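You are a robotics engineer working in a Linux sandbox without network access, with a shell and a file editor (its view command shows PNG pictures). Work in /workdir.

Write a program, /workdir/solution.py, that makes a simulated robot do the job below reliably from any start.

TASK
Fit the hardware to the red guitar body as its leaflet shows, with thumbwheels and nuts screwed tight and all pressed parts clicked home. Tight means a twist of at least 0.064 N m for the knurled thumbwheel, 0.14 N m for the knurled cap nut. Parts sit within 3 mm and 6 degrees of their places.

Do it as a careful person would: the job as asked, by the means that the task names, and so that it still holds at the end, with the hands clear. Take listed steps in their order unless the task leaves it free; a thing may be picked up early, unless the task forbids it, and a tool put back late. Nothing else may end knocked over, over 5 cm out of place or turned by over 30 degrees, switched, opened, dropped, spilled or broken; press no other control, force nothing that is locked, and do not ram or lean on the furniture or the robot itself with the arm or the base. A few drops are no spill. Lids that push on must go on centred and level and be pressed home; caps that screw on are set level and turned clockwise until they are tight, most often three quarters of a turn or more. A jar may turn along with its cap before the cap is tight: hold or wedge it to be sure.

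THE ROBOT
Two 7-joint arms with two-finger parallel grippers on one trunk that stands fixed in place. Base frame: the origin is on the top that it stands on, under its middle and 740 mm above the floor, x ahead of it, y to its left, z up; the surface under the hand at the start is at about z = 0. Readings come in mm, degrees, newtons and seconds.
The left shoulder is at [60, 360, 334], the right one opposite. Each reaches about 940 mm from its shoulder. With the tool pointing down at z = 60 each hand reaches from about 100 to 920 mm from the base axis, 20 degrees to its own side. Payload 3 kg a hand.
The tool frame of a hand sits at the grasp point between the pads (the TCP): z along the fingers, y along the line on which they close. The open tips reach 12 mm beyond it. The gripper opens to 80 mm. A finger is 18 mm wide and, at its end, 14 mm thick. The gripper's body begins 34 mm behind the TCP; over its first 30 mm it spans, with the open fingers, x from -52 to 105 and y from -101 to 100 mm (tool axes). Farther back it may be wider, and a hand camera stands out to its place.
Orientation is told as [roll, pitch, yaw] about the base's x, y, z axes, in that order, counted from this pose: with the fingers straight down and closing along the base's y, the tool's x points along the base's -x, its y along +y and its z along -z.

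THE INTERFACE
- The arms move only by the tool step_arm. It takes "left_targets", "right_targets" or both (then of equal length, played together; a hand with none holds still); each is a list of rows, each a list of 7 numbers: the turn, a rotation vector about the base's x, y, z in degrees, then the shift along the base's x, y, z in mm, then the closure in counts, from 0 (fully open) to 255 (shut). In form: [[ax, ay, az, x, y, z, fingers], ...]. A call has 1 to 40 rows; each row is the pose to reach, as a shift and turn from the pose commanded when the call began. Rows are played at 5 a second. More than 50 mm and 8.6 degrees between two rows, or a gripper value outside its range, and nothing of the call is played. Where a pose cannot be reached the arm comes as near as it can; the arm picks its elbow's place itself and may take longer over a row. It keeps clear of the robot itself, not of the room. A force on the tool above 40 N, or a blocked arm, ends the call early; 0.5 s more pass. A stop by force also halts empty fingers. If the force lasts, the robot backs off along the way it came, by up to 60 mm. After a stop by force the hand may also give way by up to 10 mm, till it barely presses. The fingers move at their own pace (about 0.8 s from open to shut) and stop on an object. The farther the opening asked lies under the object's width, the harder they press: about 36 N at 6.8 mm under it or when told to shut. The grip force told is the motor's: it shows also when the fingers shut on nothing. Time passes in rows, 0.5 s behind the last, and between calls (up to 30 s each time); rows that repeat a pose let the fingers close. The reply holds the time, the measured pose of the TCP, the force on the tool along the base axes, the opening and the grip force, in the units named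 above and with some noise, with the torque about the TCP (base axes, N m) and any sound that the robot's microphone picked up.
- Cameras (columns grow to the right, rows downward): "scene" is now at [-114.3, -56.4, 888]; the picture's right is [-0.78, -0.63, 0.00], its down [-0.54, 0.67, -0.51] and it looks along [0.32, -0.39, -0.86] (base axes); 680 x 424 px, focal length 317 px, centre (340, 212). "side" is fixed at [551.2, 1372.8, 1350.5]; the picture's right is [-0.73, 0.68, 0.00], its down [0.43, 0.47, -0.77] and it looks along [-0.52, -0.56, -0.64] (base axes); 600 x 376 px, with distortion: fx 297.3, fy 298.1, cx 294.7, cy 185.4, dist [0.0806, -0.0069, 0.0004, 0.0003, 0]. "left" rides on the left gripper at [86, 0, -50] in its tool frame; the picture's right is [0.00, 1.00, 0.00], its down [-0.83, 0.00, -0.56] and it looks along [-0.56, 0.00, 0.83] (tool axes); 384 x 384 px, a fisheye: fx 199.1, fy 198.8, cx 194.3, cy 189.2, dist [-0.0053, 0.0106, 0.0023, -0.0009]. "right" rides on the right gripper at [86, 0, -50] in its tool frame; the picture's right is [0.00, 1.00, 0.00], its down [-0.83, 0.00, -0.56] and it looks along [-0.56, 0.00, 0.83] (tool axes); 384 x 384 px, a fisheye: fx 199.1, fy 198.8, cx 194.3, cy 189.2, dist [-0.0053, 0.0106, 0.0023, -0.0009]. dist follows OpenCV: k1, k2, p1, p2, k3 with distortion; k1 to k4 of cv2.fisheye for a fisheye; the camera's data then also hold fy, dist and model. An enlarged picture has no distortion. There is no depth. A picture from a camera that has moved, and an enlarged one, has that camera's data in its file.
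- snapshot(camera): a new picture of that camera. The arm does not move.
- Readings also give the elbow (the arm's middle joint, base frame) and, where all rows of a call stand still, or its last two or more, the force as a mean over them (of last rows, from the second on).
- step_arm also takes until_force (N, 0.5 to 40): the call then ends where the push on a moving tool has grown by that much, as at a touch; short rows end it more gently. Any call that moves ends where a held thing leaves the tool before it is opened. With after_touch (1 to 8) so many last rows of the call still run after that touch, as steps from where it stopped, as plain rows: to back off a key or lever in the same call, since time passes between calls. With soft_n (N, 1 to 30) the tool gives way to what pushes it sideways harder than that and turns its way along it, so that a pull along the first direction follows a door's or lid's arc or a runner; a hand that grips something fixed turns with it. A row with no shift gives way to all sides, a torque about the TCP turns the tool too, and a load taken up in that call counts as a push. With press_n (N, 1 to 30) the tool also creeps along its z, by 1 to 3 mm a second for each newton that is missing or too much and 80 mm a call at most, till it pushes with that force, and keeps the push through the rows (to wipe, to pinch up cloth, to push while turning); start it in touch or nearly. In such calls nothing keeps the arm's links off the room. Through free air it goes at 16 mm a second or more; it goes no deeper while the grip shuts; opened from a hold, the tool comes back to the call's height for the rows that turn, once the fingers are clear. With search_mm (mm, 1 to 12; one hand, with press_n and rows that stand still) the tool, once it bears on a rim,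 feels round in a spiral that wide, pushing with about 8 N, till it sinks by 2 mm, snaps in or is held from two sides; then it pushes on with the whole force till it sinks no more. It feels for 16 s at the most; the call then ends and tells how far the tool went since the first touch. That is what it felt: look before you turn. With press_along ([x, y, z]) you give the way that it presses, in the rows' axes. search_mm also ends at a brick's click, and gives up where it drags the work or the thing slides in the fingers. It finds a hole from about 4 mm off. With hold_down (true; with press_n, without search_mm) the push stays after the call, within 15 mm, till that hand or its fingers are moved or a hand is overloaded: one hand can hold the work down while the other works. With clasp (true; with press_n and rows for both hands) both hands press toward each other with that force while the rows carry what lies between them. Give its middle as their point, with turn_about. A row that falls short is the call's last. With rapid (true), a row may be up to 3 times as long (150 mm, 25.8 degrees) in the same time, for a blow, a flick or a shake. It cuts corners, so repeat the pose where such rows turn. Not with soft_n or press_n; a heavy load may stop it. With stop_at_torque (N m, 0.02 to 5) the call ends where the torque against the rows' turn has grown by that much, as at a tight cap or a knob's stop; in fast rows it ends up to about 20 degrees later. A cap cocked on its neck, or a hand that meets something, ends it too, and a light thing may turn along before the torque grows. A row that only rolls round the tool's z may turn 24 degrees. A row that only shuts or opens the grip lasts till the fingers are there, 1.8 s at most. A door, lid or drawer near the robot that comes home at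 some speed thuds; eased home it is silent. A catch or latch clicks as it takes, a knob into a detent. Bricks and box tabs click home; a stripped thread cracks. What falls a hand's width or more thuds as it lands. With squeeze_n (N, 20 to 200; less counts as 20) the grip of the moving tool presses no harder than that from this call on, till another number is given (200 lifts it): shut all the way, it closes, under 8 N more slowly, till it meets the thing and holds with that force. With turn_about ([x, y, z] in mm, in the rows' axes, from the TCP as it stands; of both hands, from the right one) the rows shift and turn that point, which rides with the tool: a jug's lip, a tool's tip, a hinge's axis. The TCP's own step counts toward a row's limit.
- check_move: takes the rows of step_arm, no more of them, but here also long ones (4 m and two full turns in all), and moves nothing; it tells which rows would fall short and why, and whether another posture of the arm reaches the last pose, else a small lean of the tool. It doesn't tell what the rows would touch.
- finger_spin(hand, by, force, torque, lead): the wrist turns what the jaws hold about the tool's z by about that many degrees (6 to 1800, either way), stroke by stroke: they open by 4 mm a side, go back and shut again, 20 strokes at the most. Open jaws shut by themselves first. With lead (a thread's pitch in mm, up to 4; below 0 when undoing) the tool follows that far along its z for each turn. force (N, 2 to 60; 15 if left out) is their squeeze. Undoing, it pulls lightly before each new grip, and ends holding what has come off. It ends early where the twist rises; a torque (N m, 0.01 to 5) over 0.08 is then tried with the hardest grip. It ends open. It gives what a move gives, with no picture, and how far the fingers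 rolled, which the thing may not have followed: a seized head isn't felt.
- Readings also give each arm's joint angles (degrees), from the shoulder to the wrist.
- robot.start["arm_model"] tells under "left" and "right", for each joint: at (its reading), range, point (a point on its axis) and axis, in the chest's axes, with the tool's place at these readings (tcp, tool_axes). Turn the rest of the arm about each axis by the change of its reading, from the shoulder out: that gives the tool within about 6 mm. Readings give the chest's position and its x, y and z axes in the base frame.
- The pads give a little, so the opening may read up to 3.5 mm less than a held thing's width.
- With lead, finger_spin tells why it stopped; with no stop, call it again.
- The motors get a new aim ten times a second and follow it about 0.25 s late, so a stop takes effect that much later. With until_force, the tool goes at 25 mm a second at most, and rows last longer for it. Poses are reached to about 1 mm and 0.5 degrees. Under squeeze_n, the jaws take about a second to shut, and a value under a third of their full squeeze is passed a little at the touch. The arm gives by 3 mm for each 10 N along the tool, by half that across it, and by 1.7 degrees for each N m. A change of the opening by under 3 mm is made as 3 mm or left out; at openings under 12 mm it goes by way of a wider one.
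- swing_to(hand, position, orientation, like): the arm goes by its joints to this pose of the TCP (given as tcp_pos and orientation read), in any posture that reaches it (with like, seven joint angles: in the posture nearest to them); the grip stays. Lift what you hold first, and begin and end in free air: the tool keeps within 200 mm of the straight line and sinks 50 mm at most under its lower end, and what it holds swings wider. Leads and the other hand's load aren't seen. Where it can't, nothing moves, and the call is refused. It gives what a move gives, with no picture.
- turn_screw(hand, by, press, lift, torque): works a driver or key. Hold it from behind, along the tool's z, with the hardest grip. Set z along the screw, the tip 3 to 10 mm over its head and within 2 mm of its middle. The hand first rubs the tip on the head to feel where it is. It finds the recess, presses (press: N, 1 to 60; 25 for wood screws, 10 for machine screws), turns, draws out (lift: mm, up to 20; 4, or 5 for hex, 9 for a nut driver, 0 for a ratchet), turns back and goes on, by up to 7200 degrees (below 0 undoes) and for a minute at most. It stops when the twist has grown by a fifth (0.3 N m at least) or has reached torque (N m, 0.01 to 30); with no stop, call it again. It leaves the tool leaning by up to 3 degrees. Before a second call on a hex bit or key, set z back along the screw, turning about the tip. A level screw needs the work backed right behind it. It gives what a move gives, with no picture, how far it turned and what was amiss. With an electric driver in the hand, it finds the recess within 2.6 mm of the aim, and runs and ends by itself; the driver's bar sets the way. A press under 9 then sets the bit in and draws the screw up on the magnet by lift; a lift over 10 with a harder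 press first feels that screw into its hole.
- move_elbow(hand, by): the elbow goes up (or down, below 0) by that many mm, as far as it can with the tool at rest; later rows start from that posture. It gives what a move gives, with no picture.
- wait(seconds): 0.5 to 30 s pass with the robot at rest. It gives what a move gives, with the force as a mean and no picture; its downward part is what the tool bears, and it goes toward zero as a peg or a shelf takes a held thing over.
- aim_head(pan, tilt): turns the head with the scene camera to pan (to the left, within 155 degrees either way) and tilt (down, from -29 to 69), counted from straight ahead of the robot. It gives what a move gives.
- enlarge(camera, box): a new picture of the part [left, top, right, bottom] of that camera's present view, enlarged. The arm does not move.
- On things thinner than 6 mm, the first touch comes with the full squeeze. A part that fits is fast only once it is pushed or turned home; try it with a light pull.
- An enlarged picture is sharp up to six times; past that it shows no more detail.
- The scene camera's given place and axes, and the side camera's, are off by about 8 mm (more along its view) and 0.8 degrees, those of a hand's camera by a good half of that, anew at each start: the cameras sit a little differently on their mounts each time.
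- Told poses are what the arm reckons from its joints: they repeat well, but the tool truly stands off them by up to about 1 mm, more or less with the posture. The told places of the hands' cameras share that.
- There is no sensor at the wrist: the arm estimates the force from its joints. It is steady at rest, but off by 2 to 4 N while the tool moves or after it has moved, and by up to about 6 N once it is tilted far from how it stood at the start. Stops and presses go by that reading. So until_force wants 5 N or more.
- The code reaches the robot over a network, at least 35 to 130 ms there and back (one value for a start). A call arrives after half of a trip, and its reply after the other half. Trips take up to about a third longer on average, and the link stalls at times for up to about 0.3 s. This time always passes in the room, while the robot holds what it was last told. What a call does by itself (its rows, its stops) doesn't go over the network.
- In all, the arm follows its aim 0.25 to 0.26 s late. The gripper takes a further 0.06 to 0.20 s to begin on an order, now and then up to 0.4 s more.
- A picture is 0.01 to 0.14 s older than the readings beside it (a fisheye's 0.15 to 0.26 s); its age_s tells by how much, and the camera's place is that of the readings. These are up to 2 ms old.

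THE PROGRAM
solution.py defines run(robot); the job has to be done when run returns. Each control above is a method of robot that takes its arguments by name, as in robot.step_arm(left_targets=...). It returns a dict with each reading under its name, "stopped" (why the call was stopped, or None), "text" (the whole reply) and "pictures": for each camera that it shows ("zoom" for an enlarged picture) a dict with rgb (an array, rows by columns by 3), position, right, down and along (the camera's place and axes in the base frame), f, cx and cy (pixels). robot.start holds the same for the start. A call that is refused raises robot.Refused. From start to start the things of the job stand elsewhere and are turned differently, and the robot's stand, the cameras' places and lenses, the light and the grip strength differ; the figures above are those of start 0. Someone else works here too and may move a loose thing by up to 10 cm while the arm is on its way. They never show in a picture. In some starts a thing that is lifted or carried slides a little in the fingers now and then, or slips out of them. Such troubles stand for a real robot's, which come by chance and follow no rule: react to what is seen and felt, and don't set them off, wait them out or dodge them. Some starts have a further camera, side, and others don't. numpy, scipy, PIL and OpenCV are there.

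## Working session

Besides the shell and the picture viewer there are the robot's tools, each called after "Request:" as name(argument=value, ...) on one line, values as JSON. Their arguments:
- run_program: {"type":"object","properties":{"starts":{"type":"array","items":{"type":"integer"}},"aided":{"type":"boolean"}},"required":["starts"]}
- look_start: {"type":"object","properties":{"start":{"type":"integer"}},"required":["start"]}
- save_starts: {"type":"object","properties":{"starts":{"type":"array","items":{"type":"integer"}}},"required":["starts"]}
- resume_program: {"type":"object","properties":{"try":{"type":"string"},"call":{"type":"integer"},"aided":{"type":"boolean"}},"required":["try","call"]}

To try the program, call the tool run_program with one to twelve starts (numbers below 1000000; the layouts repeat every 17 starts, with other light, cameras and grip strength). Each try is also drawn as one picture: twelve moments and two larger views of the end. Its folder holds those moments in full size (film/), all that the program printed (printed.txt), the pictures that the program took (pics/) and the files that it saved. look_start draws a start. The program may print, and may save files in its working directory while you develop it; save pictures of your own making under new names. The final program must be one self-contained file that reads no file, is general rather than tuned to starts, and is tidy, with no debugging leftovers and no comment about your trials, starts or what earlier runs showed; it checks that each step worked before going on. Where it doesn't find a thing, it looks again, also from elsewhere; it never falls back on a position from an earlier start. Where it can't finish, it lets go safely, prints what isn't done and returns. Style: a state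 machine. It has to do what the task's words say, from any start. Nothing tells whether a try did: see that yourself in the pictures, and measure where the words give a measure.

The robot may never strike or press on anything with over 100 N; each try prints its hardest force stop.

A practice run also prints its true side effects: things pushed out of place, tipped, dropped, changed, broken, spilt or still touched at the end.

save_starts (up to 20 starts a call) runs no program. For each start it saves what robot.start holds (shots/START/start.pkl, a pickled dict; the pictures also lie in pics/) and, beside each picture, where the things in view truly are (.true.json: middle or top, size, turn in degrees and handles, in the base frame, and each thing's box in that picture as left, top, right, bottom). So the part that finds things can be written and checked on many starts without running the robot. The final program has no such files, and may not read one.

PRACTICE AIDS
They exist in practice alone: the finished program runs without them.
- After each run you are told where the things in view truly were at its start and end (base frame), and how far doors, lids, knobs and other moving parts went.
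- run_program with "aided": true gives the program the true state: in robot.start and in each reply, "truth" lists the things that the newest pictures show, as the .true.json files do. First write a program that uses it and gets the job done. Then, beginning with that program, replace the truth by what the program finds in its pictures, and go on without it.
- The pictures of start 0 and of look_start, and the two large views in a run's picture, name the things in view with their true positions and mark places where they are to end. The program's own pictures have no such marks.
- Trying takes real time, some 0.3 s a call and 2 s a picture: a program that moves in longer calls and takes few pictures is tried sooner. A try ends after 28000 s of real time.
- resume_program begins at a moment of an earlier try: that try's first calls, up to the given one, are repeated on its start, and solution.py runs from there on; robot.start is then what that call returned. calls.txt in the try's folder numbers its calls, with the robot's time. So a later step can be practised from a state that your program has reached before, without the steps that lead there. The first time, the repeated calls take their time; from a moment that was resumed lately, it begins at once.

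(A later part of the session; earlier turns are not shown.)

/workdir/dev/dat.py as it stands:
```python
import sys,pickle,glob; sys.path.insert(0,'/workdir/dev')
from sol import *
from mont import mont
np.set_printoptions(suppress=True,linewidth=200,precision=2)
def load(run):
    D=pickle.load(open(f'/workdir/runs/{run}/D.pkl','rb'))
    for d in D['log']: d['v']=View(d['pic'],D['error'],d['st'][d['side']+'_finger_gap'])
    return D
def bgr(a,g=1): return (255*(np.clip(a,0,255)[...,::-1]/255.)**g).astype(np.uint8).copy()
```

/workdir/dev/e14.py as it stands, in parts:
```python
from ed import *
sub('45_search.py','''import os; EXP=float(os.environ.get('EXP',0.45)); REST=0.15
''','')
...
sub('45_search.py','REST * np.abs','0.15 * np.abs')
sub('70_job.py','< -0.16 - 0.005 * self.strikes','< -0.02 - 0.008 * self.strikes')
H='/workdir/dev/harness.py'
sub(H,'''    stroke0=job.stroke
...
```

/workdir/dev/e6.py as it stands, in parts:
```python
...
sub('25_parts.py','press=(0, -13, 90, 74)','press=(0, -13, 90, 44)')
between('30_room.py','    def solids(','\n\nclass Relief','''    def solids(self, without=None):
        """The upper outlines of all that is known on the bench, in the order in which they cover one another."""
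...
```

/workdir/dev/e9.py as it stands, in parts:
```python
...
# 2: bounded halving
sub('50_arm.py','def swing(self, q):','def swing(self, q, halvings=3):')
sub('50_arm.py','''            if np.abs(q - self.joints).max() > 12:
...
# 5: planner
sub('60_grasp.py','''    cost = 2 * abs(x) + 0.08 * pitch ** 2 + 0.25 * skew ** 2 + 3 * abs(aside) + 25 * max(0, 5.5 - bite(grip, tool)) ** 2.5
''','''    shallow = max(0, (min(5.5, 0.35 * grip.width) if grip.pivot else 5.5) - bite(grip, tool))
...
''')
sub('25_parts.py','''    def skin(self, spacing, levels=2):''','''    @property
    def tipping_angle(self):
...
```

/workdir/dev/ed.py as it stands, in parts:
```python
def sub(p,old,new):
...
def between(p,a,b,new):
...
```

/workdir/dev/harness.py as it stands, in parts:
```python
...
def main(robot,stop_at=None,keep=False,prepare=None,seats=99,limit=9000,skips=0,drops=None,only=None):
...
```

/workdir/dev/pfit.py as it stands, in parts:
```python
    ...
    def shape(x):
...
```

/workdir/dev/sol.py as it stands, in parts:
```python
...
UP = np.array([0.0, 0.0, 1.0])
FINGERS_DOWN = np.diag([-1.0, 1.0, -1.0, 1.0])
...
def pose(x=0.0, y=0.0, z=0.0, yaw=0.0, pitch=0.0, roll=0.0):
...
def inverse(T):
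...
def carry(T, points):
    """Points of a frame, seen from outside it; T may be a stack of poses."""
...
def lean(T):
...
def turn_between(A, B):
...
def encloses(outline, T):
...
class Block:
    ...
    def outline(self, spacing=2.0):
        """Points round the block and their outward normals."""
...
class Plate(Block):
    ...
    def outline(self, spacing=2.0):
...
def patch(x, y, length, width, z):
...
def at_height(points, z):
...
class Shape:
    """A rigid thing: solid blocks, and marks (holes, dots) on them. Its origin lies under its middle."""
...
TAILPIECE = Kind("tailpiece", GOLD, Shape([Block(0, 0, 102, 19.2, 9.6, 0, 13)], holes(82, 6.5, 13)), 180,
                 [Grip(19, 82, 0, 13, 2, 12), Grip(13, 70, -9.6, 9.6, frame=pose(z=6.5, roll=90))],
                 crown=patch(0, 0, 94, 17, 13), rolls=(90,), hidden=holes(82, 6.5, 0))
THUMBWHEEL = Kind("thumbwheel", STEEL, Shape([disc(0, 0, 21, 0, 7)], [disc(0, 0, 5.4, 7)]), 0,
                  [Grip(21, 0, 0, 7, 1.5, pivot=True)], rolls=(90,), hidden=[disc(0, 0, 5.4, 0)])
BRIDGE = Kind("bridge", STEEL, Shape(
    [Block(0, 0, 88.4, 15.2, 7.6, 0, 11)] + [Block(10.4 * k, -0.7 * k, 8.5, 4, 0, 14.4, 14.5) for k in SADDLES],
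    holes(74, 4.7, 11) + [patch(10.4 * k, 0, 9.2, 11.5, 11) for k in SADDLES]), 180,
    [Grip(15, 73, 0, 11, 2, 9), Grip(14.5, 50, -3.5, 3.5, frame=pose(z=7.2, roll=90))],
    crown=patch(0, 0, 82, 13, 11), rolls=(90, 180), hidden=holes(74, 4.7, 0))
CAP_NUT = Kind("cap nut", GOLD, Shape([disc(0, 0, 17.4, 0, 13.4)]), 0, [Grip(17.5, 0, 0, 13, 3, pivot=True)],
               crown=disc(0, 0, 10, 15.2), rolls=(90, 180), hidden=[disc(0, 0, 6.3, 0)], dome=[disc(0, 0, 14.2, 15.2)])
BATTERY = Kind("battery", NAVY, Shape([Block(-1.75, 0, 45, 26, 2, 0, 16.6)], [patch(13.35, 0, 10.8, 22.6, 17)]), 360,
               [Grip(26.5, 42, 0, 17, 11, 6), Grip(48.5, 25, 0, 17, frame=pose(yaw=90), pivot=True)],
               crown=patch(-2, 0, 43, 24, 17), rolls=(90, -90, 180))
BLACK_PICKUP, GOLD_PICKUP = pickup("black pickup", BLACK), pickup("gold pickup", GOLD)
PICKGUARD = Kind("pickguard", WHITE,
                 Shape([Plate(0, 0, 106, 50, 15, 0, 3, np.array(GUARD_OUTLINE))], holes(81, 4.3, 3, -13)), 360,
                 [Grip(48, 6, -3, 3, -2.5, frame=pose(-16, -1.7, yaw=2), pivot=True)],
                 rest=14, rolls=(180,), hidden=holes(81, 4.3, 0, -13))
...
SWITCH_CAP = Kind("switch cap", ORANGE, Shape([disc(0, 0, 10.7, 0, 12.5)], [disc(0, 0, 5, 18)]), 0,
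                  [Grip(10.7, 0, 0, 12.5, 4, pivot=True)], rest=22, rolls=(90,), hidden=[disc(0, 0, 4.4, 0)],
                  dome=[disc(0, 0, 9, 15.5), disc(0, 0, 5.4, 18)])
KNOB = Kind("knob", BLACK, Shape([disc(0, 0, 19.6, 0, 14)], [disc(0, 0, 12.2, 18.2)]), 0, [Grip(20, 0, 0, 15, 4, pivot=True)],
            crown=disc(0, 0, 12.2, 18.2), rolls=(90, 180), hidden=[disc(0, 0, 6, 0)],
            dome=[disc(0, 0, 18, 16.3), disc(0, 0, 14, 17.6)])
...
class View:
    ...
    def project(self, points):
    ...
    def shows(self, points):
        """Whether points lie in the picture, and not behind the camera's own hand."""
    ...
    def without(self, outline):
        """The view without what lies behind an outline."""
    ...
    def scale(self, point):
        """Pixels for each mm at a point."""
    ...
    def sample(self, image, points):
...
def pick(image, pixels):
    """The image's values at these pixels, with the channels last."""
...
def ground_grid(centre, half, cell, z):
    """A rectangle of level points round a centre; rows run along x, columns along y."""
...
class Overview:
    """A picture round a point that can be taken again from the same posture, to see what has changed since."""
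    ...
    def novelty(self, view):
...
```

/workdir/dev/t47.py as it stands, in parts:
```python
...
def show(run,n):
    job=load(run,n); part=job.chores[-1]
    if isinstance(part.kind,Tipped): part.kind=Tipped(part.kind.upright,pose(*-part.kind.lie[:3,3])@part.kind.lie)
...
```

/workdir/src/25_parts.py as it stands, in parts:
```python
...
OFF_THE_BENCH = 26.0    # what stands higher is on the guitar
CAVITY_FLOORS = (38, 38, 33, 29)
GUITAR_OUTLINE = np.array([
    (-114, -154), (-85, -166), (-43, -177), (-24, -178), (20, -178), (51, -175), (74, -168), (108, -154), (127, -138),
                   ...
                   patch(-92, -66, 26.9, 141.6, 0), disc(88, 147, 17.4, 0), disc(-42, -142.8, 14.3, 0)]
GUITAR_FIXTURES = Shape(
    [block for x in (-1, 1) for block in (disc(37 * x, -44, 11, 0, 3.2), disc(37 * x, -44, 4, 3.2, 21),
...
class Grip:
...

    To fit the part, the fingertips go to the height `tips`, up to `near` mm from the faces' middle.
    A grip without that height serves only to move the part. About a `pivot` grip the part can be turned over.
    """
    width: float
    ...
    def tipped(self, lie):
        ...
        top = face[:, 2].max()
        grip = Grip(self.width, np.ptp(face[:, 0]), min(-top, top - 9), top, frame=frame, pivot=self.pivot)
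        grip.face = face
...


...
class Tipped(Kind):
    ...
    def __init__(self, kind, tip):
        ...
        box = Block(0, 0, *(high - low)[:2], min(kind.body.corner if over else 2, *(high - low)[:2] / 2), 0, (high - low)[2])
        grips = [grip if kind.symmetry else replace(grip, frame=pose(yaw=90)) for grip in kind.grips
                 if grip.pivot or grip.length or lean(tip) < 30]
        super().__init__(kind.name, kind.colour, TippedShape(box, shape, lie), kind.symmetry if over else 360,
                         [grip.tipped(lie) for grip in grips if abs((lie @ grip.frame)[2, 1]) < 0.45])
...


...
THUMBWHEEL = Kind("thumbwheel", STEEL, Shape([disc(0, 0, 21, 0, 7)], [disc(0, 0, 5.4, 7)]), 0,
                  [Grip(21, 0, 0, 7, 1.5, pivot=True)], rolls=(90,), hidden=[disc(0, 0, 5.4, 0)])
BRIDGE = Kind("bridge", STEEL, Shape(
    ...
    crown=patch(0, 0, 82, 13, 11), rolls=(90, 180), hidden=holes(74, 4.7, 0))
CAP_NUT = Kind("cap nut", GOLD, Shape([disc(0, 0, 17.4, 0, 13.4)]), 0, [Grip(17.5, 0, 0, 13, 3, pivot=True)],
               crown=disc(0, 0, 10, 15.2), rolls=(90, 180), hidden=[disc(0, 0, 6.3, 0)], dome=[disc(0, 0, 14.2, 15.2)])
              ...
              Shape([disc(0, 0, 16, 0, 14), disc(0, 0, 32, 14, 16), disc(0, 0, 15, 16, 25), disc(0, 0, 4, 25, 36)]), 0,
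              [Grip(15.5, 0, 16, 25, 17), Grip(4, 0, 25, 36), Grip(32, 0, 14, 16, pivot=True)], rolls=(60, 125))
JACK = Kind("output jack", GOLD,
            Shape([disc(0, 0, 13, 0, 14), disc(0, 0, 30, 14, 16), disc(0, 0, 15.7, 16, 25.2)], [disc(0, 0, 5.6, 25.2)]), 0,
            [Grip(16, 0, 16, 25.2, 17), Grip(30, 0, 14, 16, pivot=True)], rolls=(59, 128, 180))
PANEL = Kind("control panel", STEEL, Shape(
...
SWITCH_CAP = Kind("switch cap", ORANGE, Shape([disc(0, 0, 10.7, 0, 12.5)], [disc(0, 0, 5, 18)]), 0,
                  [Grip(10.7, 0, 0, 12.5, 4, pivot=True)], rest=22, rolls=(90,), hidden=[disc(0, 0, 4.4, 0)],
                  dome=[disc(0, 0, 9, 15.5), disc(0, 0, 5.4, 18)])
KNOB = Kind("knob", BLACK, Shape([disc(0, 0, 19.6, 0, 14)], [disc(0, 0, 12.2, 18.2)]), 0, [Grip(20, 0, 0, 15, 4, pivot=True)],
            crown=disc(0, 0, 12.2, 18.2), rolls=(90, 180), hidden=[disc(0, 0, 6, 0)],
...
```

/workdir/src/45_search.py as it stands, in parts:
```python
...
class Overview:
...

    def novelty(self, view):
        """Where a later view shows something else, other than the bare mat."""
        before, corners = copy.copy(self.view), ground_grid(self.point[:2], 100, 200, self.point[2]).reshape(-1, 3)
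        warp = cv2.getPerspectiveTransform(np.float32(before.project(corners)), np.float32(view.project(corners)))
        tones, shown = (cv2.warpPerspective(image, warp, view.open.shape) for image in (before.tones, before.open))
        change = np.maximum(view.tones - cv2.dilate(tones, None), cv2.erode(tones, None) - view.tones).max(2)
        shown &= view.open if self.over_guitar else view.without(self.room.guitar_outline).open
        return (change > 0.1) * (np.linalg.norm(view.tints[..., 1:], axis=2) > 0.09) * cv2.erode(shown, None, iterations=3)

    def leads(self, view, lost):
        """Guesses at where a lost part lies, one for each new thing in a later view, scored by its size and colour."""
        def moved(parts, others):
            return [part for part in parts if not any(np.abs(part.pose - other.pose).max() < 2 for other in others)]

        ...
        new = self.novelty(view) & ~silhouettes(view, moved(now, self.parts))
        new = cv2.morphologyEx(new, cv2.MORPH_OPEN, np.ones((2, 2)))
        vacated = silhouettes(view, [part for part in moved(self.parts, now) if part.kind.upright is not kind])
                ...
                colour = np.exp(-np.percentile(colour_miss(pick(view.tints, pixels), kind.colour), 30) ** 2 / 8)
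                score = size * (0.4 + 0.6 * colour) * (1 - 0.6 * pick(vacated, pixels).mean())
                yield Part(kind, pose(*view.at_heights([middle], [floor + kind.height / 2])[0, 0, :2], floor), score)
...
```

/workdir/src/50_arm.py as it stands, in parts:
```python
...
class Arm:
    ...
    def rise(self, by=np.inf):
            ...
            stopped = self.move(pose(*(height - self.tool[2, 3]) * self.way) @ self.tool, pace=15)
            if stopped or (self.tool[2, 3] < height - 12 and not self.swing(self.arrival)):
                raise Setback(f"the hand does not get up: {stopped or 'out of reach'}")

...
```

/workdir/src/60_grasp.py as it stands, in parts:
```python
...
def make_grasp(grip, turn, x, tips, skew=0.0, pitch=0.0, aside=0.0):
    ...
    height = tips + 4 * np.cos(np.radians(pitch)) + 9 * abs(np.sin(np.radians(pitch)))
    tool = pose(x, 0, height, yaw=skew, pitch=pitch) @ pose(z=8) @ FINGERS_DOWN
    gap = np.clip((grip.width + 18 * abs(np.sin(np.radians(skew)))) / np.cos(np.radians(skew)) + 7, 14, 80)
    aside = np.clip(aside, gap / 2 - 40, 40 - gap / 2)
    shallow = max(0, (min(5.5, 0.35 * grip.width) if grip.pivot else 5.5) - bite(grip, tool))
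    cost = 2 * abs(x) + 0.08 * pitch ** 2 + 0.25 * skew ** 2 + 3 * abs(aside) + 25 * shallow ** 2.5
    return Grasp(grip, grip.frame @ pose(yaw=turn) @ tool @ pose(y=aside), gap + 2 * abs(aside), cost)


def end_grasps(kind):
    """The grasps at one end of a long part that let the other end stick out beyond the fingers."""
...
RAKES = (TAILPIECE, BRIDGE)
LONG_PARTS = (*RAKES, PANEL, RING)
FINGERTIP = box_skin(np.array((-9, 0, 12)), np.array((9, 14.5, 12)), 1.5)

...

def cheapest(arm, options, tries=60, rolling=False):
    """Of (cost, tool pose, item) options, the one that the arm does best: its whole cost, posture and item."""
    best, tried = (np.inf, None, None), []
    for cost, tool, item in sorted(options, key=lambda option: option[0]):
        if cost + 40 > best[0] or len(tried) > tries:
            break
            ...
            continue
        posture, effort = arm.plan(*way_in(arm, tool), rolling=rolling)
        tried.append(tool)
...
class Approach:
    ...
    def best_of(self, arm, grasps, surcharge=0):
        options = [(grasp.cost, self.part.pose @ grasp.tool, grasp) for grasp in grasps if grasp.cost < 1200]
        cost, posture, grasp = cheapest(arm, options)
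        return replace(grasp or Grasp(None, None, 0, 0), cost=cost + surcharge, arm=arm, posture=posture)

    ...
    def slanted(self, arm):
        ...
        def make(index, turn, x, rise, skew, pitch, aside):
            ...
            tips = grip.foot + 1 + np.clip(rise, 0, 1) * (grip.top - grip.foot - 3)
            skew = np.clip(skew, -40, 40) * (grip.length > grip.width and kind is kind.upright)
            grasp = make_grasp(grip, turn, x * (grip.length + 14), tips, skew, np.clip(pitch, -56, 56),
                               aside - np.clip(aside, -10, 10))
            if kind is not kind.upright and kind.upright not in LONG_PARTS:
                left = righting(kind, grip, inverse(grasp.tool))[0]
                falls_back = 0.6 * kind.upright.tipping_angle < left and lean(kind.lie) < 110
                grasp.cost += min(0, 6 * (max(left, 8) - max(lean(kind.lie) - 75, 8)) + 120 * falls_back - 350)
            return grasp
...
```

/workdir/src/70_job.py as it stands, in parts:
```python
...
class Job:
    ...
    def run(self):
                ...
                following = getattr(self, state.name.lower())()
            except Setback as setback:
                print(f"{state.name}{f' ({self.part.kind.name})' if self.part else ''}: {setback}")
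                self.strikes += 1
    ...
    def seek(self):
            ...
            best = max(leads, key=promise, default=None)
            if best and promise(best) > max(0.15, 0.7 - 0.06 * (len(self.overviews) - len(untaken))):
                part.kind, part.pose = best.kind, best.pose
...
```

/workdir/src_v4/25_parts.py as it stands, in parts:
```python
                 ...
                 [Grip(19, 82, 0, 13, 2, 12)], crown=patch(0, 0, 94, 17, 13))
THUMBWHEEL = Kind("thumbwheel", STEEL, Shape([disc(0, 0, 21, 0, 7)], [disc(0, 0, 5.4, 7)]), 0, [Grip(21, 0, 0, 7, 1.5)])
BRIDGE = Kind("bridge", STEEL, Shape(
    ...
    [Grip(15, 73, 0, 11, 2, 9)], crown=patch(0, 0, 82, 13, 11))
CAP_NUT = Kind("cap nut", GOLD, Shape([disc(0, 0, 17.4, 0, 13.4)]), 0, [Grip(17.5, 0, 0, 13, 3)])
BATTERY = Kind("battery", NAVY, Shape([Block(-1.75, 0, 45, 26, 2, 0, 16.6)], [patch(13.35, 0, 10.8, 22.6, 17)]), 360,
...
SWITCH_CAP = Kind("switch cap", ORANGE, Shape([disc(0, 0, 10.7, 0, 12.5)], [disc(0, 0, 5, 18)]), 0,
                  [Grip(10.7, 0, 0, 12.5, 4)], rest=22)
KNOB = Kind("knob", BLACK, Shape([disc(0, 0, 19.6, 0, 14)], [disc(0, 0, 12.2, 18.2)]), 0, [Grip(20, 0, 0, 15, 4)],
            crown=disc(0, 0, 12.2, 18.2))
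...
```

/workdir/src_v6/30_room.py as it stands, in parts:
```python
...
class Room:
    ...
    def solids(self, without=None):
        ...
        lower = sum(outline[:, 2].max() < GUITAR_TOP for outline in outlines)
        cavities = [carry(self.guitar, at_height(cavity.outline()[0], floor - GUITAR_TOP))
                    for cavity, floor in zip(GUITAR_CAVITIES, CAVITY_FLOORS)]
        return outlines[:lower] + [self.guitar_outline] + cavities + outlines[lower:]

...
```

View /workdir/runs/039_start413/film.png

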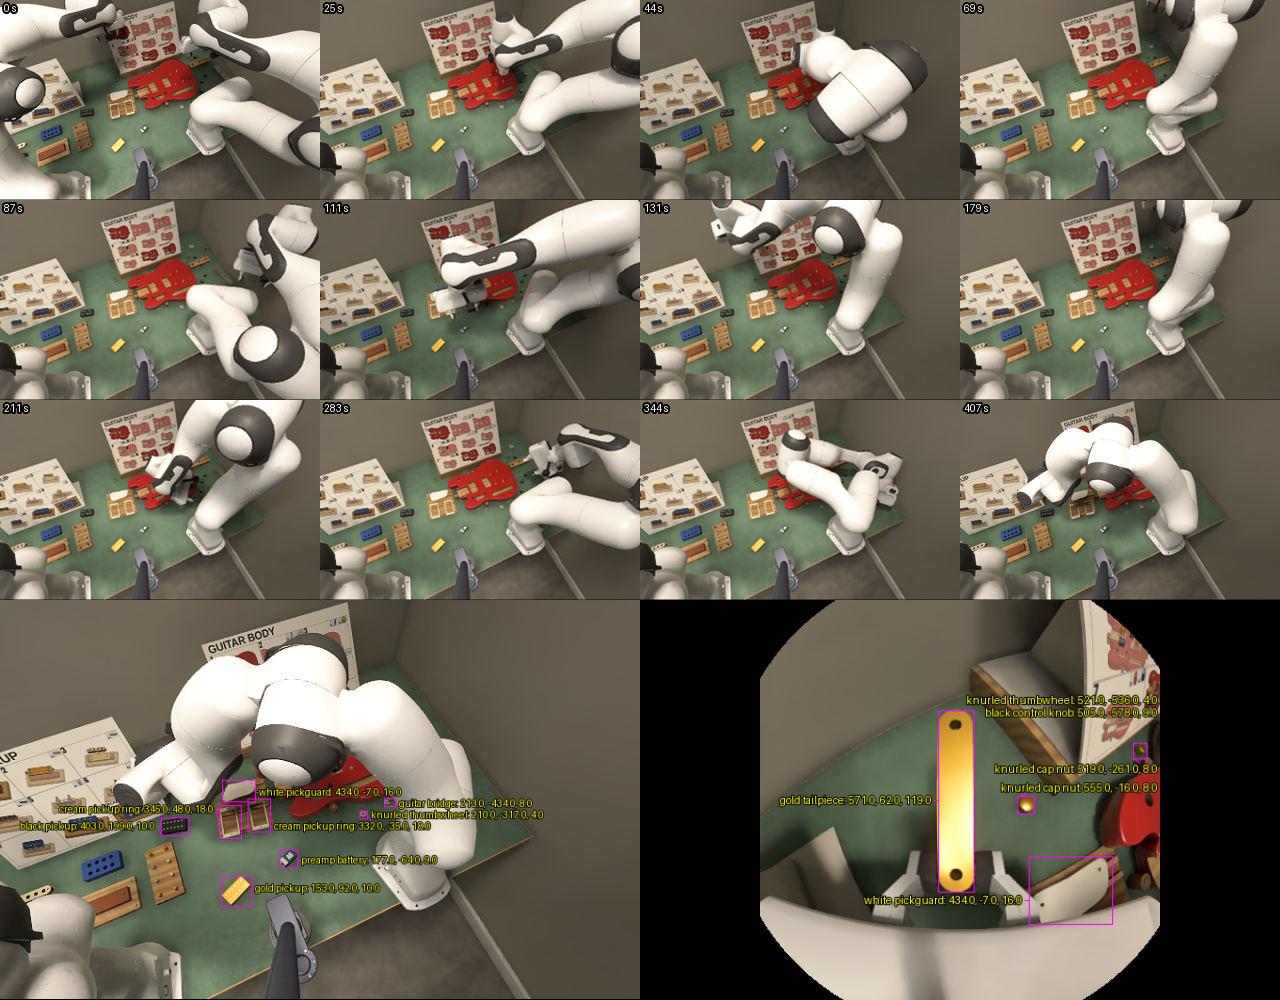

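```bash
cd /workdir && cat > dev/e15.py <<'E'
from ed import *
# strokes are checked to their end and on the way up
sub('60_grasp.py','''def cheapest(arm, options, tries=60, rolling=False):
    """Of (cost, tool pose, item) options, the one that the arm does best: its whole cost, posture and item."""
''','''def cheapest(arm, options, rolling=False, onward=lambda item: []):
    """Of (cost, tool pose, item) options, the one that the arm does best: its whole cost, posture and item."""
''')
sub('60_grasp.py','len(tried) > tries','len(tried) > 60')
sub('60_grasp.py','''arm.plan(*way_in(arm, tool), rolling=rolling)''','''arm.plan(*way_in(arm, tool), *onward(item), rolling=rolling)''')
sub('60_grasp.py','''        options = [(grasp.cost, self.part.pose @ grasp.tool, grasp) for grasp in grasps if grasp.cost < 1200]
        cost, posture, grasp = cheapest(arm, options)
''','''        def onward(grasp):
            return [] if grasp.push is None else way_in(arm, self.part.pose @ pose(*grasp.push) @ grasp.tool)[::-1]

        options = [(grasp.cost, self.part.pose @ grasp.tool, grasp) for grasp in grasps if grasp.cost < 1200]
        cost, posture, grasp = cheapest(arm, options, onward=onward)
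''')
sub('50_arm.py','''            if stopped or (self.tool[2, 3] < height - 12 and not self.swing(self.arrival)):
''','''            if "force" in (stopped or "") or (self.tool[2, 3] < height - 12 and not self.swing(self.arrival)):
''')
# more grips on tipped parts, fingers checked against the part itself
sub('25_parts.py','''[Grip(15.5, 0, 16, 25, 17), Grip(4, 0, 25, 36), Grip(32, 0, 14, 16, pivot=True)], rolls=(60, 125))''',
'''[Grip(15.5, 0, 16, 25, 17), Grip(4, 0, 25, 36), Grip(32, 0, 14, 16), Grip(16, 0, 0, 14)], rolls=(60, 125))''')
sub('25_parts.py','''[Grip(16, 0, 16, 25.2, 17), Grip(30, 0, 14, 16, pivot=True)], rolls''','''[Grip(16, 0, 16, 25.2, 17), Grip(30, 0, 14, 16), Grip(13, 0, 0, 14)], rolls''')
sub('25_parts.py','Grip(21, 0, 0, 7, 1.5, pivot=True)','Grip(21, 0, 0, 7, 1.5)')
sub('25_parts.py','Grip(17.5, 0, 0, 13, 3, pivot=True)','Grip(17.5, 0, 0, 13, 3)')
sub('25_parts.py','Grip(10.7, 0, 0, 12.5, 4, pivot=True)','Grip(10.7, 0, 0, 12.5, 4)')
sub('25_parts.py','Grip(20, 0, 0, 15, 4, pivot=True)','Grip(20, 0, 0, 15, 4)')
sub('25_parts.py','''    A grip without that height serves only to move the part. About a `pivot` grip the part can be turned over.
''','''    A grip without that height serves only to move the part. About a round or a `pivot` grip the part can be turned over.
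''')
sub('25_parts.py','''frame=frame, pivot=self.pivot)''','''frame=frame, pivot=self.pivot or not self.length)''')
sub('25_parts.py','''        grips = [grip if kind.symmetry else replace(grip, frame=pose(yaw=90)) for grip in kind.grips
                 if grip.pivot or grip.length or lean(tip) < 30]
''','''        grips = [grip if kind.symmetry else replace(grip, frame=pose(yaw=90)) for grip in kind.grips]
''')
sub('60_grasp.py','''def end_grasps(kind):''','''def fouling(shape, grasp):
    """How deep the fingers would cut into the parts of a shape that are wider than the grip."""
    x, y, z = np.abs(carry(inverse(grasp.tool), shape.corners) + 50 * UP).T
    return max(0, np.min([10 - x, y - grasp.grip.width / 2 - 2, grasp.gap / 2 + 15 - y, 63 - z], 0).max())


def end_grasps(kind):''')
sub('60_grasp.py','''            if kind is not kind.upright and kind.upright not in LONG_PARTS:
''','''            if kind.upright in (SWITCH, JACK, PANEL):
                grasp.cost += 60 * fouling(kind.upright.shape, replace(grasp, tool=inverse(kind.lie) @ grasp.tool)) ** 2
            if kind is not kind.upright and any(other.pivot for other in grips):
''')
sub('60_grasp.py','LONG_PARTS = (*RAKES, PANEL, RING)\n','LONG_PARTS = (*RAKES, PANEL, RING)\n')
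sub('60_grasp.py','''(min(5.5, 0.35 * grip.width) if grip.pivot else 5.5)''','''(4 if grip.pivot else 5.5)''')
sub('/workdir/dev/t47.py','part=job.chores[-1]','part=job.chores[0]')
E
cd dev && python3 e15.py && cd .. && python3 dev/build.py && python3 dev/t47.py 039_start408@222 039_start409@178 038_start313@200 038_start314@230; grep -n "INSPECTED" runs/038_start31[347]/log.txt runs/038_start320/log.txt -A2 | grep -E "CHOOSE *$|INSPECTED" | cut -c6-100 | head -24
```

```text
039_start408 222 output jack [ 370. -413.   38.] lie128 yaw17 r315
   right w13 c-228 tilt37 bite-0.9 clear7.7 reach45 left55 plan82
   right w13 c-227 tilt36 bite-0.7 clear7.7 reach43 left56 plan103
   left w13 c-76 tilt10 bite5.1 clear3.0 reach3 left84 plan87
   left w13 c-53 tilt15 bite4.5 clear3.0 reach16 left87 plan85
   move -164 right topple inf cpu 6
039_start409 178 switch cap [ 224. -602.    0.] lie90 yaw-144 r292
   right w11 c46356 tilt5 bite1.8 clear-21.7 reach23 left79 plan151
   right w11 c46364 tilt5 bite1.8 clear-21.7 reach23 left79 plan135
   left w11 c508438 tilt39 bite-7.3 clear-20.4 reach-83 left9 planinf
   left w11 c543403 tilt36 bite-6.9 clear-16.9 reach-87 left10 planinf
   move inf right topple inf cpu 8
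038_start313 200 output jack [ 394. -304.   38.] lie59 yaw-129 r339
   right w16 c-339 tilt1 bite4.0 clear7.4 reach21 left0 plan70
   right w16 c-338 tilt5 bite3.9 clear6.3 reach24 left0 plan55
   left w16 c-339 tilt1 bite4.1 clear7.2 reach57 left0 plan76
   left w16 c-338 tilt5 bite4.0 clear6.0 reach43 left0 plan77
   move -284 right topple inf cpu 6
038_start314 230 control panel [ 466. -120.   50.] lie65 yaw165 r472
   right w43 c-344 tilt7 bite3.8 clear10.3 reach59 left0 plan75
   right w43 c-343 tilt0 bite4.0 clear11.8 reach54 left1 plan85
   left w43 c-342 tilt1 bite5.1 clear10.9 reach89 left0 plan60
   left w43 c-340 tilt5 bite4.7 clear9.8 reach87 left0 plan58
   move -271 right topple inf cpu 6
038_start313/log.txt:22:INSPECTED output jack [ 394. -304.   51.] yaw-129 lie59 -> CHOOSE | [39
038_start313/log.txt-23-  [167 265s cpu67] CHOOSE 
038_start313/log.txt:55:INSPECTED output jack [ 394. -304.   51.] yaw-129 lie59 -> CHOOSE | [39
038_start313/log.txt-56-  [272 450s cpu131] CHOOSE 
038_start313/log.txt:74:INSPECTED output jack [ 394. -304.   52.] yaw-129 lie59 -> CHOOSE | [39
038_start313/log.txt-75-  [342 599s cpu196] CHOOSE 
038_start313/log.txt:93:INSPECTED output jack [ 394. -304.   51.] yaw-129 lie59 -> CHOOSE | [39
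038_start313/log.txt-94-  [410 737s cpu251] CHOOSE 
038_start313/log.txt:112:INSPECTED output jack [ 394. -304.   52.] yaw-129 lie59 -> CHOOSE | [3
038_start313/log.txt-113-  [478 882s cpu312] CHOOSE 
038_start313/log.txt:122:INSPECTED tailpiece [  80. -630.    6.] yaw75 lie0 -> CHOOSE | [81, -6
038_start313/log.txt-123-  [509 938s cpu336] CHOOSE 
038_start313/log.txt:150:INSPECTED output jack [ 394. -304.   51.] yaw-129 lie59 -> CHOOSE | [3
038_start313/log.txt-151-  [602 1116s cpu402] CHOOSE 
038_start313/log.txt:169:INSPECTED output jack [ 394. -304.   51.] yaw-129 lie59 -> CHOOSE | [3
038_start313/log.txt-170-  [668 1235s cpu445] CHOOSE 
038_start313/log.txt:188:INSPECTED output jack [ 394. -304.   51.] yaw-129 lie59 -> CHOOSE | [3
038_start313/log.txt-189-  [739 1382s cpu506] CHOOSE 
038_start313/log.txt:207:INSPECTED output jack [ 394. -304.   51.] yaw-129 lie59 -> CHOOSE | [3
038_start314/log.txt:22:INSPECTED control panel [ 466. -120.   66.] yaw165 lie65 -> CHOOSE | [4
038_start314/log.txt-23-  [168 227s cpu38] CHOOSE 
038_start314/log.txt:54:INSPECTED control panel [ 466. -120.   66.] yaw165 lie65 -> CHOOSE | [4
038_start314/log.txt-55-  [297 474s cpu129] CHOOSE 
038_start314/log.txt:72:INSPECTED control panel [ 466. -120.   66.] yaw165 lie65 -> CHOOSE | [4
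```

```bash
cd /workdir && cat > dev/e16.py <<'E'
from ed import *
sub('60_grasp.py','''    tool = pose(x, 0, height, yaw=skew, pitch=pitch) @ pose(z=8) @ FINGERS_DOWN
''','''    tool = pose(yaw=turn) @ pose(x, 0, height, yaw=skew, pitch=pitch) @ pose(z=8) @ FINGERS_DOWN
''')
sub('60_grasp.py','grip.frame @ pose(yaw=turn) @ tool @ pose(y=aside)','grip.frame @ tool @ pose(y=aside)')
sub('60_grasp.py','''(grip.length > grip.width and kind is kind.upright)''','''bool(grip.length > grip.width if kind is kind.upright else grip.length and kind.upright.dome)''')
sub('60_grasp.py','120 * falls_back - 350','120 * falls_back - 300')
sub('25_parts.py','''        grips = [grip if kind.symmetry else replace(grip, frame=pose(yaw=90)) for grip in kind.grips]
''','''        grips = [grip if kind.symmetry else replace(grip, frame=pose(yaw=90)) for grip in kind.grips]
        if kind.dome:
            end = kind.dome[-1]
            grips.append(Grip(end.top, end.width, -end.width / 4, end.width / 4, frame=pose(z=end.top / 2, roll=90)))
''')
E
cd dev && python3 e16.py && cd .. && python3 dev/build.py && python3 dev/t47.py 039_start408@222 039_start409@178 && cat > dev/t48.py <<'E'
# change detection on saved pairs: run@call
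from zv import *
def pair(run,n):
    job=load(run,n); d=pickle.load(open('/workdir/runs/%s/l%04d.pkl'%(run,n),'rb')); o=Overview.__new__(Overview)
    kinds={k.name:k for k in vars(sol).values() if isinstance(k,Kind)}
    for p in d['parts']:
        if not isinstance(p.kind,Tipped): p.kind=kinds[p.kind.name]
    o.point,o.half,o.room,o.view,o.parts=d['point'],d['half'],job.room,zoom(run,d['a']),d['parts']; o.over_guitar=encloses(job.room.guitar_outline,pose(*o.point))
    return job,o,zoom(run,n)
if __name__=='__main__':
    rows=[]
    for x in sys.argv[1:]:
        r,n=x.split('@'); job,o,v=pair(r,int(n)); m=o.novelty(v); im=bgr(v.rgb,.75); ov=im.copy(); ov[m>0]=(255,0,255)
        print(x,'eye',(v.eye-o.view.eye).round(1),'turn',turn_between(v.camera,o.view.camera).round(2),' '.join('%s%.2f'%(l.pose[:3,3].round(),l.score) for l in o.leads(v,job.part)))
        rows.append(np.vstack([cv2.resize(i,(300,300),interpolation=cv2.INTER_AREA) for i in (bgr(o.view.rgb,.75),ov)]))
    cv2.imwrite('/workdir/pics/t48.png',np.hstack(rows))
E
python3 dev/t48.py 039_start409@160 039_start408@208 039_start413@175 039_start408@247
```

```text
039_start408 222 output jack [ 370. -413.   38.] lie128 yaw17 r315
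   right w13 c-167 tilt7 bite3.1 clear4.3 reach19 left67 plan84
   right w13 c-148 tilt5 bite2.9 clear4.3 reach17 left69 plan102
   left w13 c-25 tilt10 bite6.8 clear3.0 reach3 left84 plan87
   left w13 c25 tilt15 bite6.4 clear2.5 reach17 left87 plan85
   move -93 right topple inf cpu 6
039_start409 178 switch cap [ 224. -602.    0.] lie90 yaw-144 r292
   right w18 c126 tilt6 bite4.4 clear4.3 reach23 left90 plan148
   right w18 c143 tilt5 bite4.5 clear3.8 reach23 left90 plan148
   left w11 c332803 tilt50 bite-15.3 clear-22.6 reach-60 left40 planinf
   left w11 c334267 tilt49 bite-15.2 clear-22.2 reach-59 left40 planinf
   move 269 right topple inf cpu 8
039_start409@160 eye [-0.3 -0.3  0.8] turn [-0.24  0.06 -0.11] [ 160. -581.   13.]0.67 [ 224. -602.    0.]0.93
039_start408@208 eye [-0.6 -0.5  0.4] turn [-0.02  0.14 -0.28] [ 309. -663.   49.]0.06 [ 266. -598.   49.]0.11 [ 250. -554.   49.]0.09 [ 268. -535.   49.]0.16 [ 316. -529.   49.]0.21 [ 495. -581.   49.]0.10 [ 448. -514.   49.]0.03 [ 371. -410.   37.]0.77
039_start413@175 eye [ 0.1  0.4 -0.5] turn [-0.08  0.16 -0.07] [ 276. -343.   28.]0.18 [ 278. -306.   28.]0.05 [ 357. -140.   49.]0.11 [ 419. -212.   49.]0.10 [ 418. -264.   49.]0.03 [ 457. -227.   49.]0.08 [ 543. -149.    9.]0.06
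039_start408@247 eye [-0.6 -1.   0. ] turn [-0.01  0.04 -0.36] [ 304. -394.   33.]0.03 [ 364. -395.   38.]0.16 [ 353. -349.   50.]0.18 [ 395. -516.   50.]0.80 [ 395. -417.   38.]0.05
```

View /workdir/pics/t48.png

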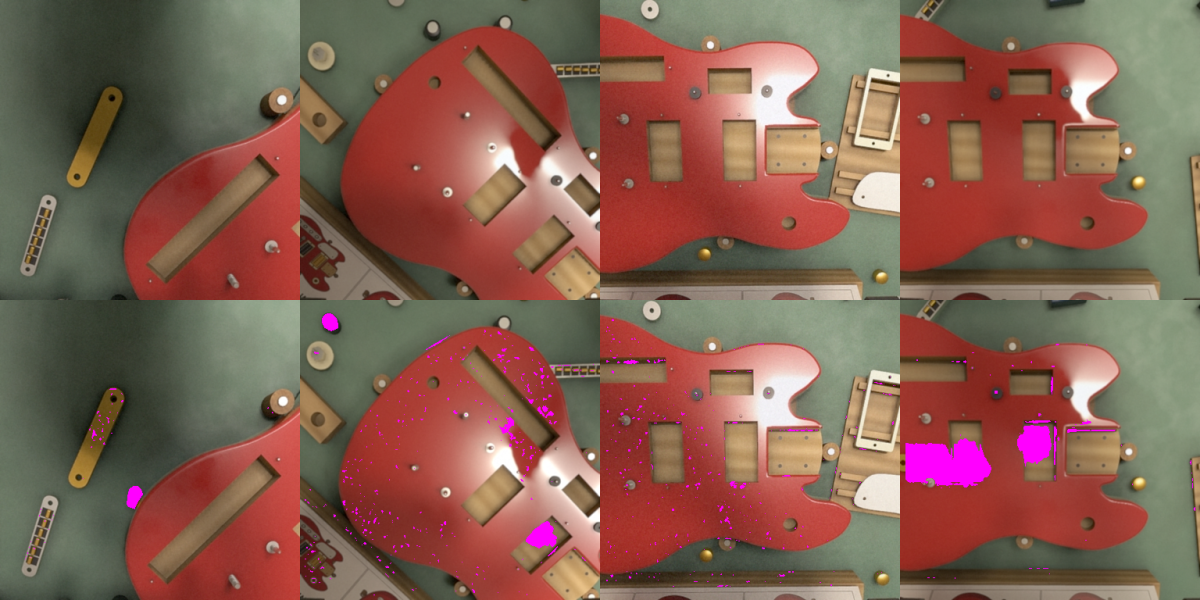

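```bash
cd /workdir && cat > dev/t49.py <<'E'
from zv import *
run='039_start413'; job=load(run,130); G=job.room.guitar
vs=[v for v in zooms(run,0,130) if v.shows(carry(G,np.array([[0,150,0.],[30,185,0],[-30,120,0]]))).all()]
vs.sort(key=lambda v:-v.scale(carry(G,np.array([0,150,0.])))); print([(v.n,carry(inverse(G),v.eye).round()) for v in vs])
ims=[]
for z in (0,-15):
    row=[]
    for v in vs[:4]:
        g=carry(G,ground_grid((0,150),50,1/3,z)); im=bgr(v.sample(v.rgb,g).astype(np.uint8),.75)
        for k in range(0,301,30): im[k,::6]=im[::6,k]=(255,255,0)
        row.append(im)
    ims.append(np.hstack(row))
cv2.imwrite('pics/t49.png',np.vstack(ims))
E
python3 dev/t49.py
```

```text
[(121, array([ -1., 103., 391.])), (11, array([-84.,   4., 296.])), (8, array([-39.,   0., 422.]))]
```

View /workdir/pics/t49.png

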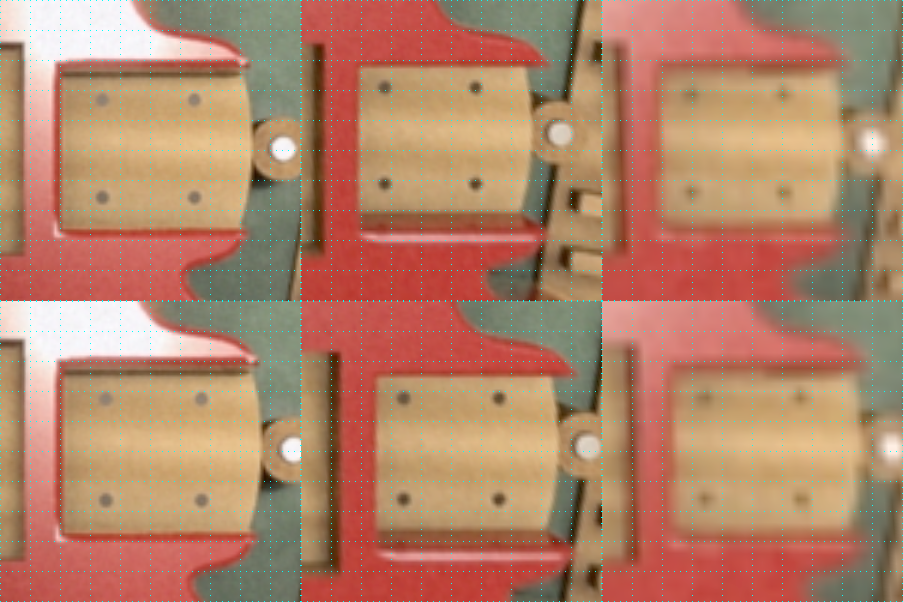

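```bash
cd /workdir && cat > dev/e17.py <<'E'
from ed import *
sub('25_parts.py','CAVITY_FLOORS = (38, 38, 33, 29)\n','')
sub('25_parts.py','''GUITAR_FIXTURES = Shape(''','''NECK_POCKET = patch(0, 154.5, 55, 67, 0)
CAVITY_FLOORS = (*zip(GUITAR_CAVITIES, (-12, -12, -17, -21)), (NECK_POCKET, -15.5))
GUITAR_FIXTURES = Shape(''')
sub('30_room.py','''        cavities = [carry(self.guitar, at_height(cavity.outline()[0], floor - GUITAR_TOP))
                    for cavity, floor in zip(GUITAR_CAVITIES, CAVITY_FLOORS)]
''','''        cavities = [carry(self.guitar, at_height(cavity.outline()[0], floor)) for cavity, floor in CAVITY_FLOORS]
''')
between('45_search.py','    def novelty(self, view):','    def leads','''    def novelty(self, view):
        """Where a later view shows something else, other than the bare mat or lacquer."""
        before, corners = self.view, ground_grid(self.point[:2], 100, 200, self.point[2]).reshape(-1, 3)
        warp = cv2.getPerspectiveTransform(np.float32(before.project(corners)), np.float32(view.project(corners)))
        old, new = (cv2.GaussianBlur(np.log(picture.rgb + np.float32(40)), (0, 0), 1.2) for picture in (before, view))
        old, shown = (cv2.warpPerspective(image, warp, view.open.shape) for image in (old, before.open))
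        change = np.maximum(new - cv2.dilate(old, None), cv2.erode(old, None) - new).max(2)
        shown &= view.open if self.over_guitar else view.without(self.room.guitar_outline).open
        _, red, yellow = np.moveaxis(view.tints, 2, 0)
        bare = (np.hypot(red, yellow) < 0.09) | (red > 0.8 + 0.7 * yellow)
        return ((change > 0.07) & ~bare) * cv2.erode(shown, None, iterations=3)

''')
sub('45_search.py','''cv2.MORPH_OPEN, np.ones((2, 2)))''','''cv2.MORPH_OPEN, np.ones((3, 3)))''')
sub('70_job.py','''            except Setback as setback:
''','''            except (Setback, ValueError, IndexError, cv2.error) as setback:    # fits fail on pictures that show too little
''')
sub('/workdir/dev/harness.py','''            r=f()
''','''            try: r=f()
            except (ValueError,IndexError,cv2.error): print('  OOPS',traceback.format_exc()[-600:].replace('\\n',' / ')); raise
''')
E
cd dev && python3 e17.py && cd .. && python3 dev/build.py && cat > dev/t50.py <<'E'
from t48 import *
for d in sorted(glob.glob('/workdir/runs/%s_start*'%sys.argv[1])):
    run=d.split('/')[-1]; print('\n'+run,end=' ')
    for f in sorted(glob.glob(d+'/l[0-9]*.pkl')):
        n=int(f[-8:-4]); job,o,v=pair(run,n); print('/%d %s'%(n,job.part.kind.name.split()[-1][:4]),' '.join('(%d,%d,%d)%.2f'%(*l.pose[:3,3],l.score) for l in o.leads(v,job.part)),end=' ')
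E
python3 dev/t50.py 039
```

```text
039_start408 /153 knob (241,-715,15)0.24 (232,-730,25)0.12 (372,-785,0)0.97 /205 jack (346,-353,49)0.21 (368,-413,37)0.53 /208 jack (291,-618,28)0.07 (293,-558,28)0.13 (327,-549,49)0.66 (351,-462,49)0.05 (373,-414,37)0.77 /247 tail (347,-353,50)0.04 (355,-370,34)0.04 (363,-391,38)0.03 (389,-521,50)0.82 (394,-417,38)0.09 /331 jack (371,-412,37)0.72 /334 jack (374,-412,37)0.54 /337 jack (597,-465,90)0.23 (609,-444,90)0.23 (665,-393,90)0.07 (595,-417,90)0.14 (568,-443,87)0.07 (572,-415,90)0.44 (554,-434,68)0.17 (581,-385,90)0.51 (588,-328,90)0.06 (584,-298,90)0.10 (563,-289,79)0.08 /340 jack  /343 jack (366,-79,20)0.31 (369,-104,20)0.29 (400,-95,20)0.29 (408,-130,9)0.45 (378,-160,20)0.19 (382,-185,20)0.22 (421,-166,20)0.20 (456,-143,20)0.25 (463,-165,20)0.10 
039_start409 /157 cap  /160 cap (223,-601,0)0.93 
039_start411 /156 pick (231,-126,0)0.91 /208 thum (328,-475,50)0.88 /290 pick (359,-407,49)0.72 /293 pick (359,-401,49)0.58 (327,-293,49)0.04 /297 pick  
039_start413 /162 jack (110,-385,90)0.07 (125,-342,90)0.10 (111,-405,90)0.13 /165 jack  /168 jack  /172 jack  /175 jack (277,-333,28)0.12 /178 jack  /182 jack (58,-483,0)0.89 
```

```bash
cd /workdir && python3 dev/t48.py 039_start408@208 039_start408@337 039_start408@343 | cut -c1-70; python3 - <<'E'
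import sys; sys.path.insert(0,'/workdir/dev')
from t48 import *
for n in (153,205,208,247,331,334,337,340,343):
    job,o,v=pair('039_start408',n); print(n,np.median(v.tones-o.view.tones,(0,1)).round(3),end=' ')
E
```

```text
039_start408@208 eye [-0.6 -0.5  0.4] turn [-0.02  0.14 -0.28] [ 292. 
039_start408@337 eye [-0.6  0.4 -0. ] turn [0.05 0.23 0.  ] [ 597. -46
039_start408@343 eye [ 0.3 -0.9  0.5] turn [-0.06  0.1  -0.06] [366. -
153 [-0.04 -0.04 -0.04] 205 [-0.01 -0.01 -0.01] 208 [0.07 0.08 0.08] 247 [-0.04 -0.04 -0.04] 331 [0.02 0.02 0.02] 334 [-0.06 -0.06 -0.06] 337 [-0.08 -0.08 -0.08] 340 [-0.04 -0.04 -0.04] 343 [-0.09 -0.09 -0.09] 
```

View /workdir/pics/t48.png

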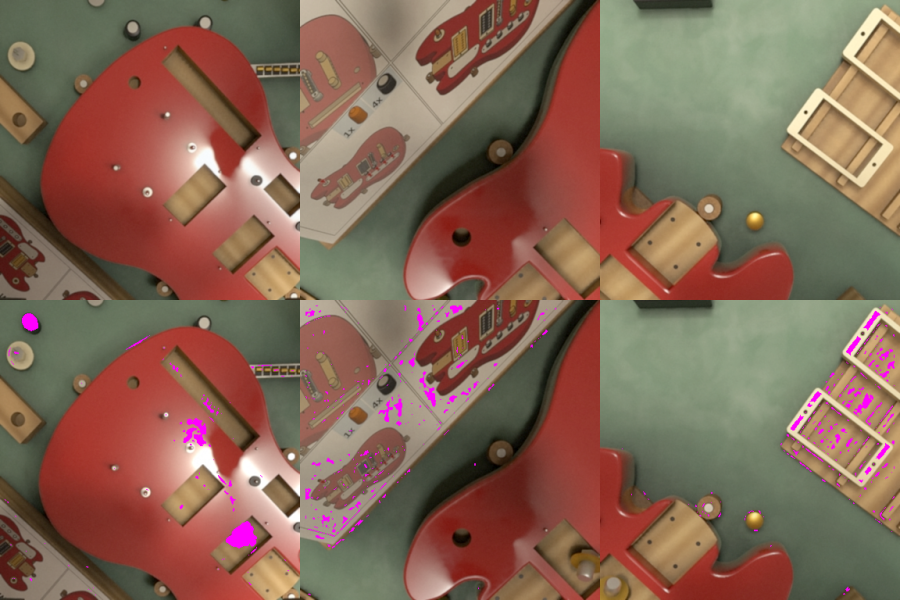

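```bash
cd /workdir && cat > dev/e18.py <<'E'
from ed import *
sub('45_search.py','''        old, new = (cv2.GaussianBlur(np.log(picture.rgb + np.float32(40)), (0, 0), 1.2) for picture in (before, view))
        old, shown = (cv2.warpPerspective(image, warp, view.open.shape) for image in (old, before.open))
''','''        old, shown = (cv2.warpPerspective(image, warp, view.open.shape) for image in (np.float32(before.rgb), before.open))
        exposure = np.median((old + 1) / (view.rgb + np.float32(1)))
        old, new = (cv2.GaussianBlur(np.log(image + 40), (0, 0), 1.2) for image in (old, exposure * view.rgb))
''')
sub('45_search.py','(change > 0.07)','(change > 0.08)')
sub('45_search.py','''* (1 - 0.6 * pick(vacated, pixels).mean())''','''* (1 - 0.6 * pick(vacated, pixels).mean()) * (floor < 88)''')
E
cd dev && python3 e18.py && cd .. && python3 dev/build.py && python3 dev/t50.py 039
```

```text
039_start408 /153 knob (372,-785,0)0.97 /205 jack (346,-353,49)0.18 (368,-412,37)0.55 /208 jack (370,-418,37)0.76 /247 tail (392,-520,50)0.82 /331 jack (371,-412,37)0.72 /334 jack (370,-418,37)0.76 /337 jack  /340 jack  /343 jack  
039_start409 /157 cap  /160 cap (223,-601,0)0.93 
039_start411 /156 pick (231,-126,0)0.91 /208 thum (329,-475,50)0.88 /290 pick (359,-407,49)0.73 /293 pick (358,-401,49)0.60 (327,-289,49)0.02 /297 pick  
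039_start413 /162 jack  /165 jack  /168 jack  /172 jack  /175 jack (277,-333,28)0.07 /178 jack  /182 jack (58,-483,0)0.89 
```

```bash
cd /workdir && cat > dev/e19.py <<'E'
from ed import *
sub('70_job.py','max(0.15, 0.7 - 0.06 *','max(0.12, 0.58 - 0.06 *')
E
cd dev && python3 e19.py && cd .. && python3 dev/build.py && cat > solution.py <<'E'
import sys; sys.path.insert(0,'/workdir/dev')
from harness import *
Job.PATIENCE=14
ALL=[KNOB,JACK,TAILPIECE,BATTERY,RING,SWITCH_CAP,PANEL,CAP_NUT,SWITCH,BRIDGE,BLACK_PICKUP,PICKGUARD,THUMBWHEEL,GOLD_PICKUP]
SMALL=[KNOB,CAP_NUT,SWITCH,SWITCH_CAP,JACK,THUMBWHEEL,KNOB,BRIDGE,CAP_NUT]
ORDER=[410,412,414,415,416,417,418,419,420,421,422,423]
def run(robot):
    k=ORDER.index(N); drops=[ALL[(5*k+j)%14] for j in range(14)]
    only=lambda p: False; prepare=None; seats=0
    if k%3==2:
        def prepare(job):
            first=[job.seats[i] for i in (6,7,8,9,10,14)]
            job.seats=first+[s for s in job.seats if s not in first]
        seats=6; drops=[SMALL[(k+j)%9] for j in range(9)]
    main(robot,limit=1400,drops=drops,only=only,prepare=prepare,seats=seats)
E
```

```text
(no output)
```

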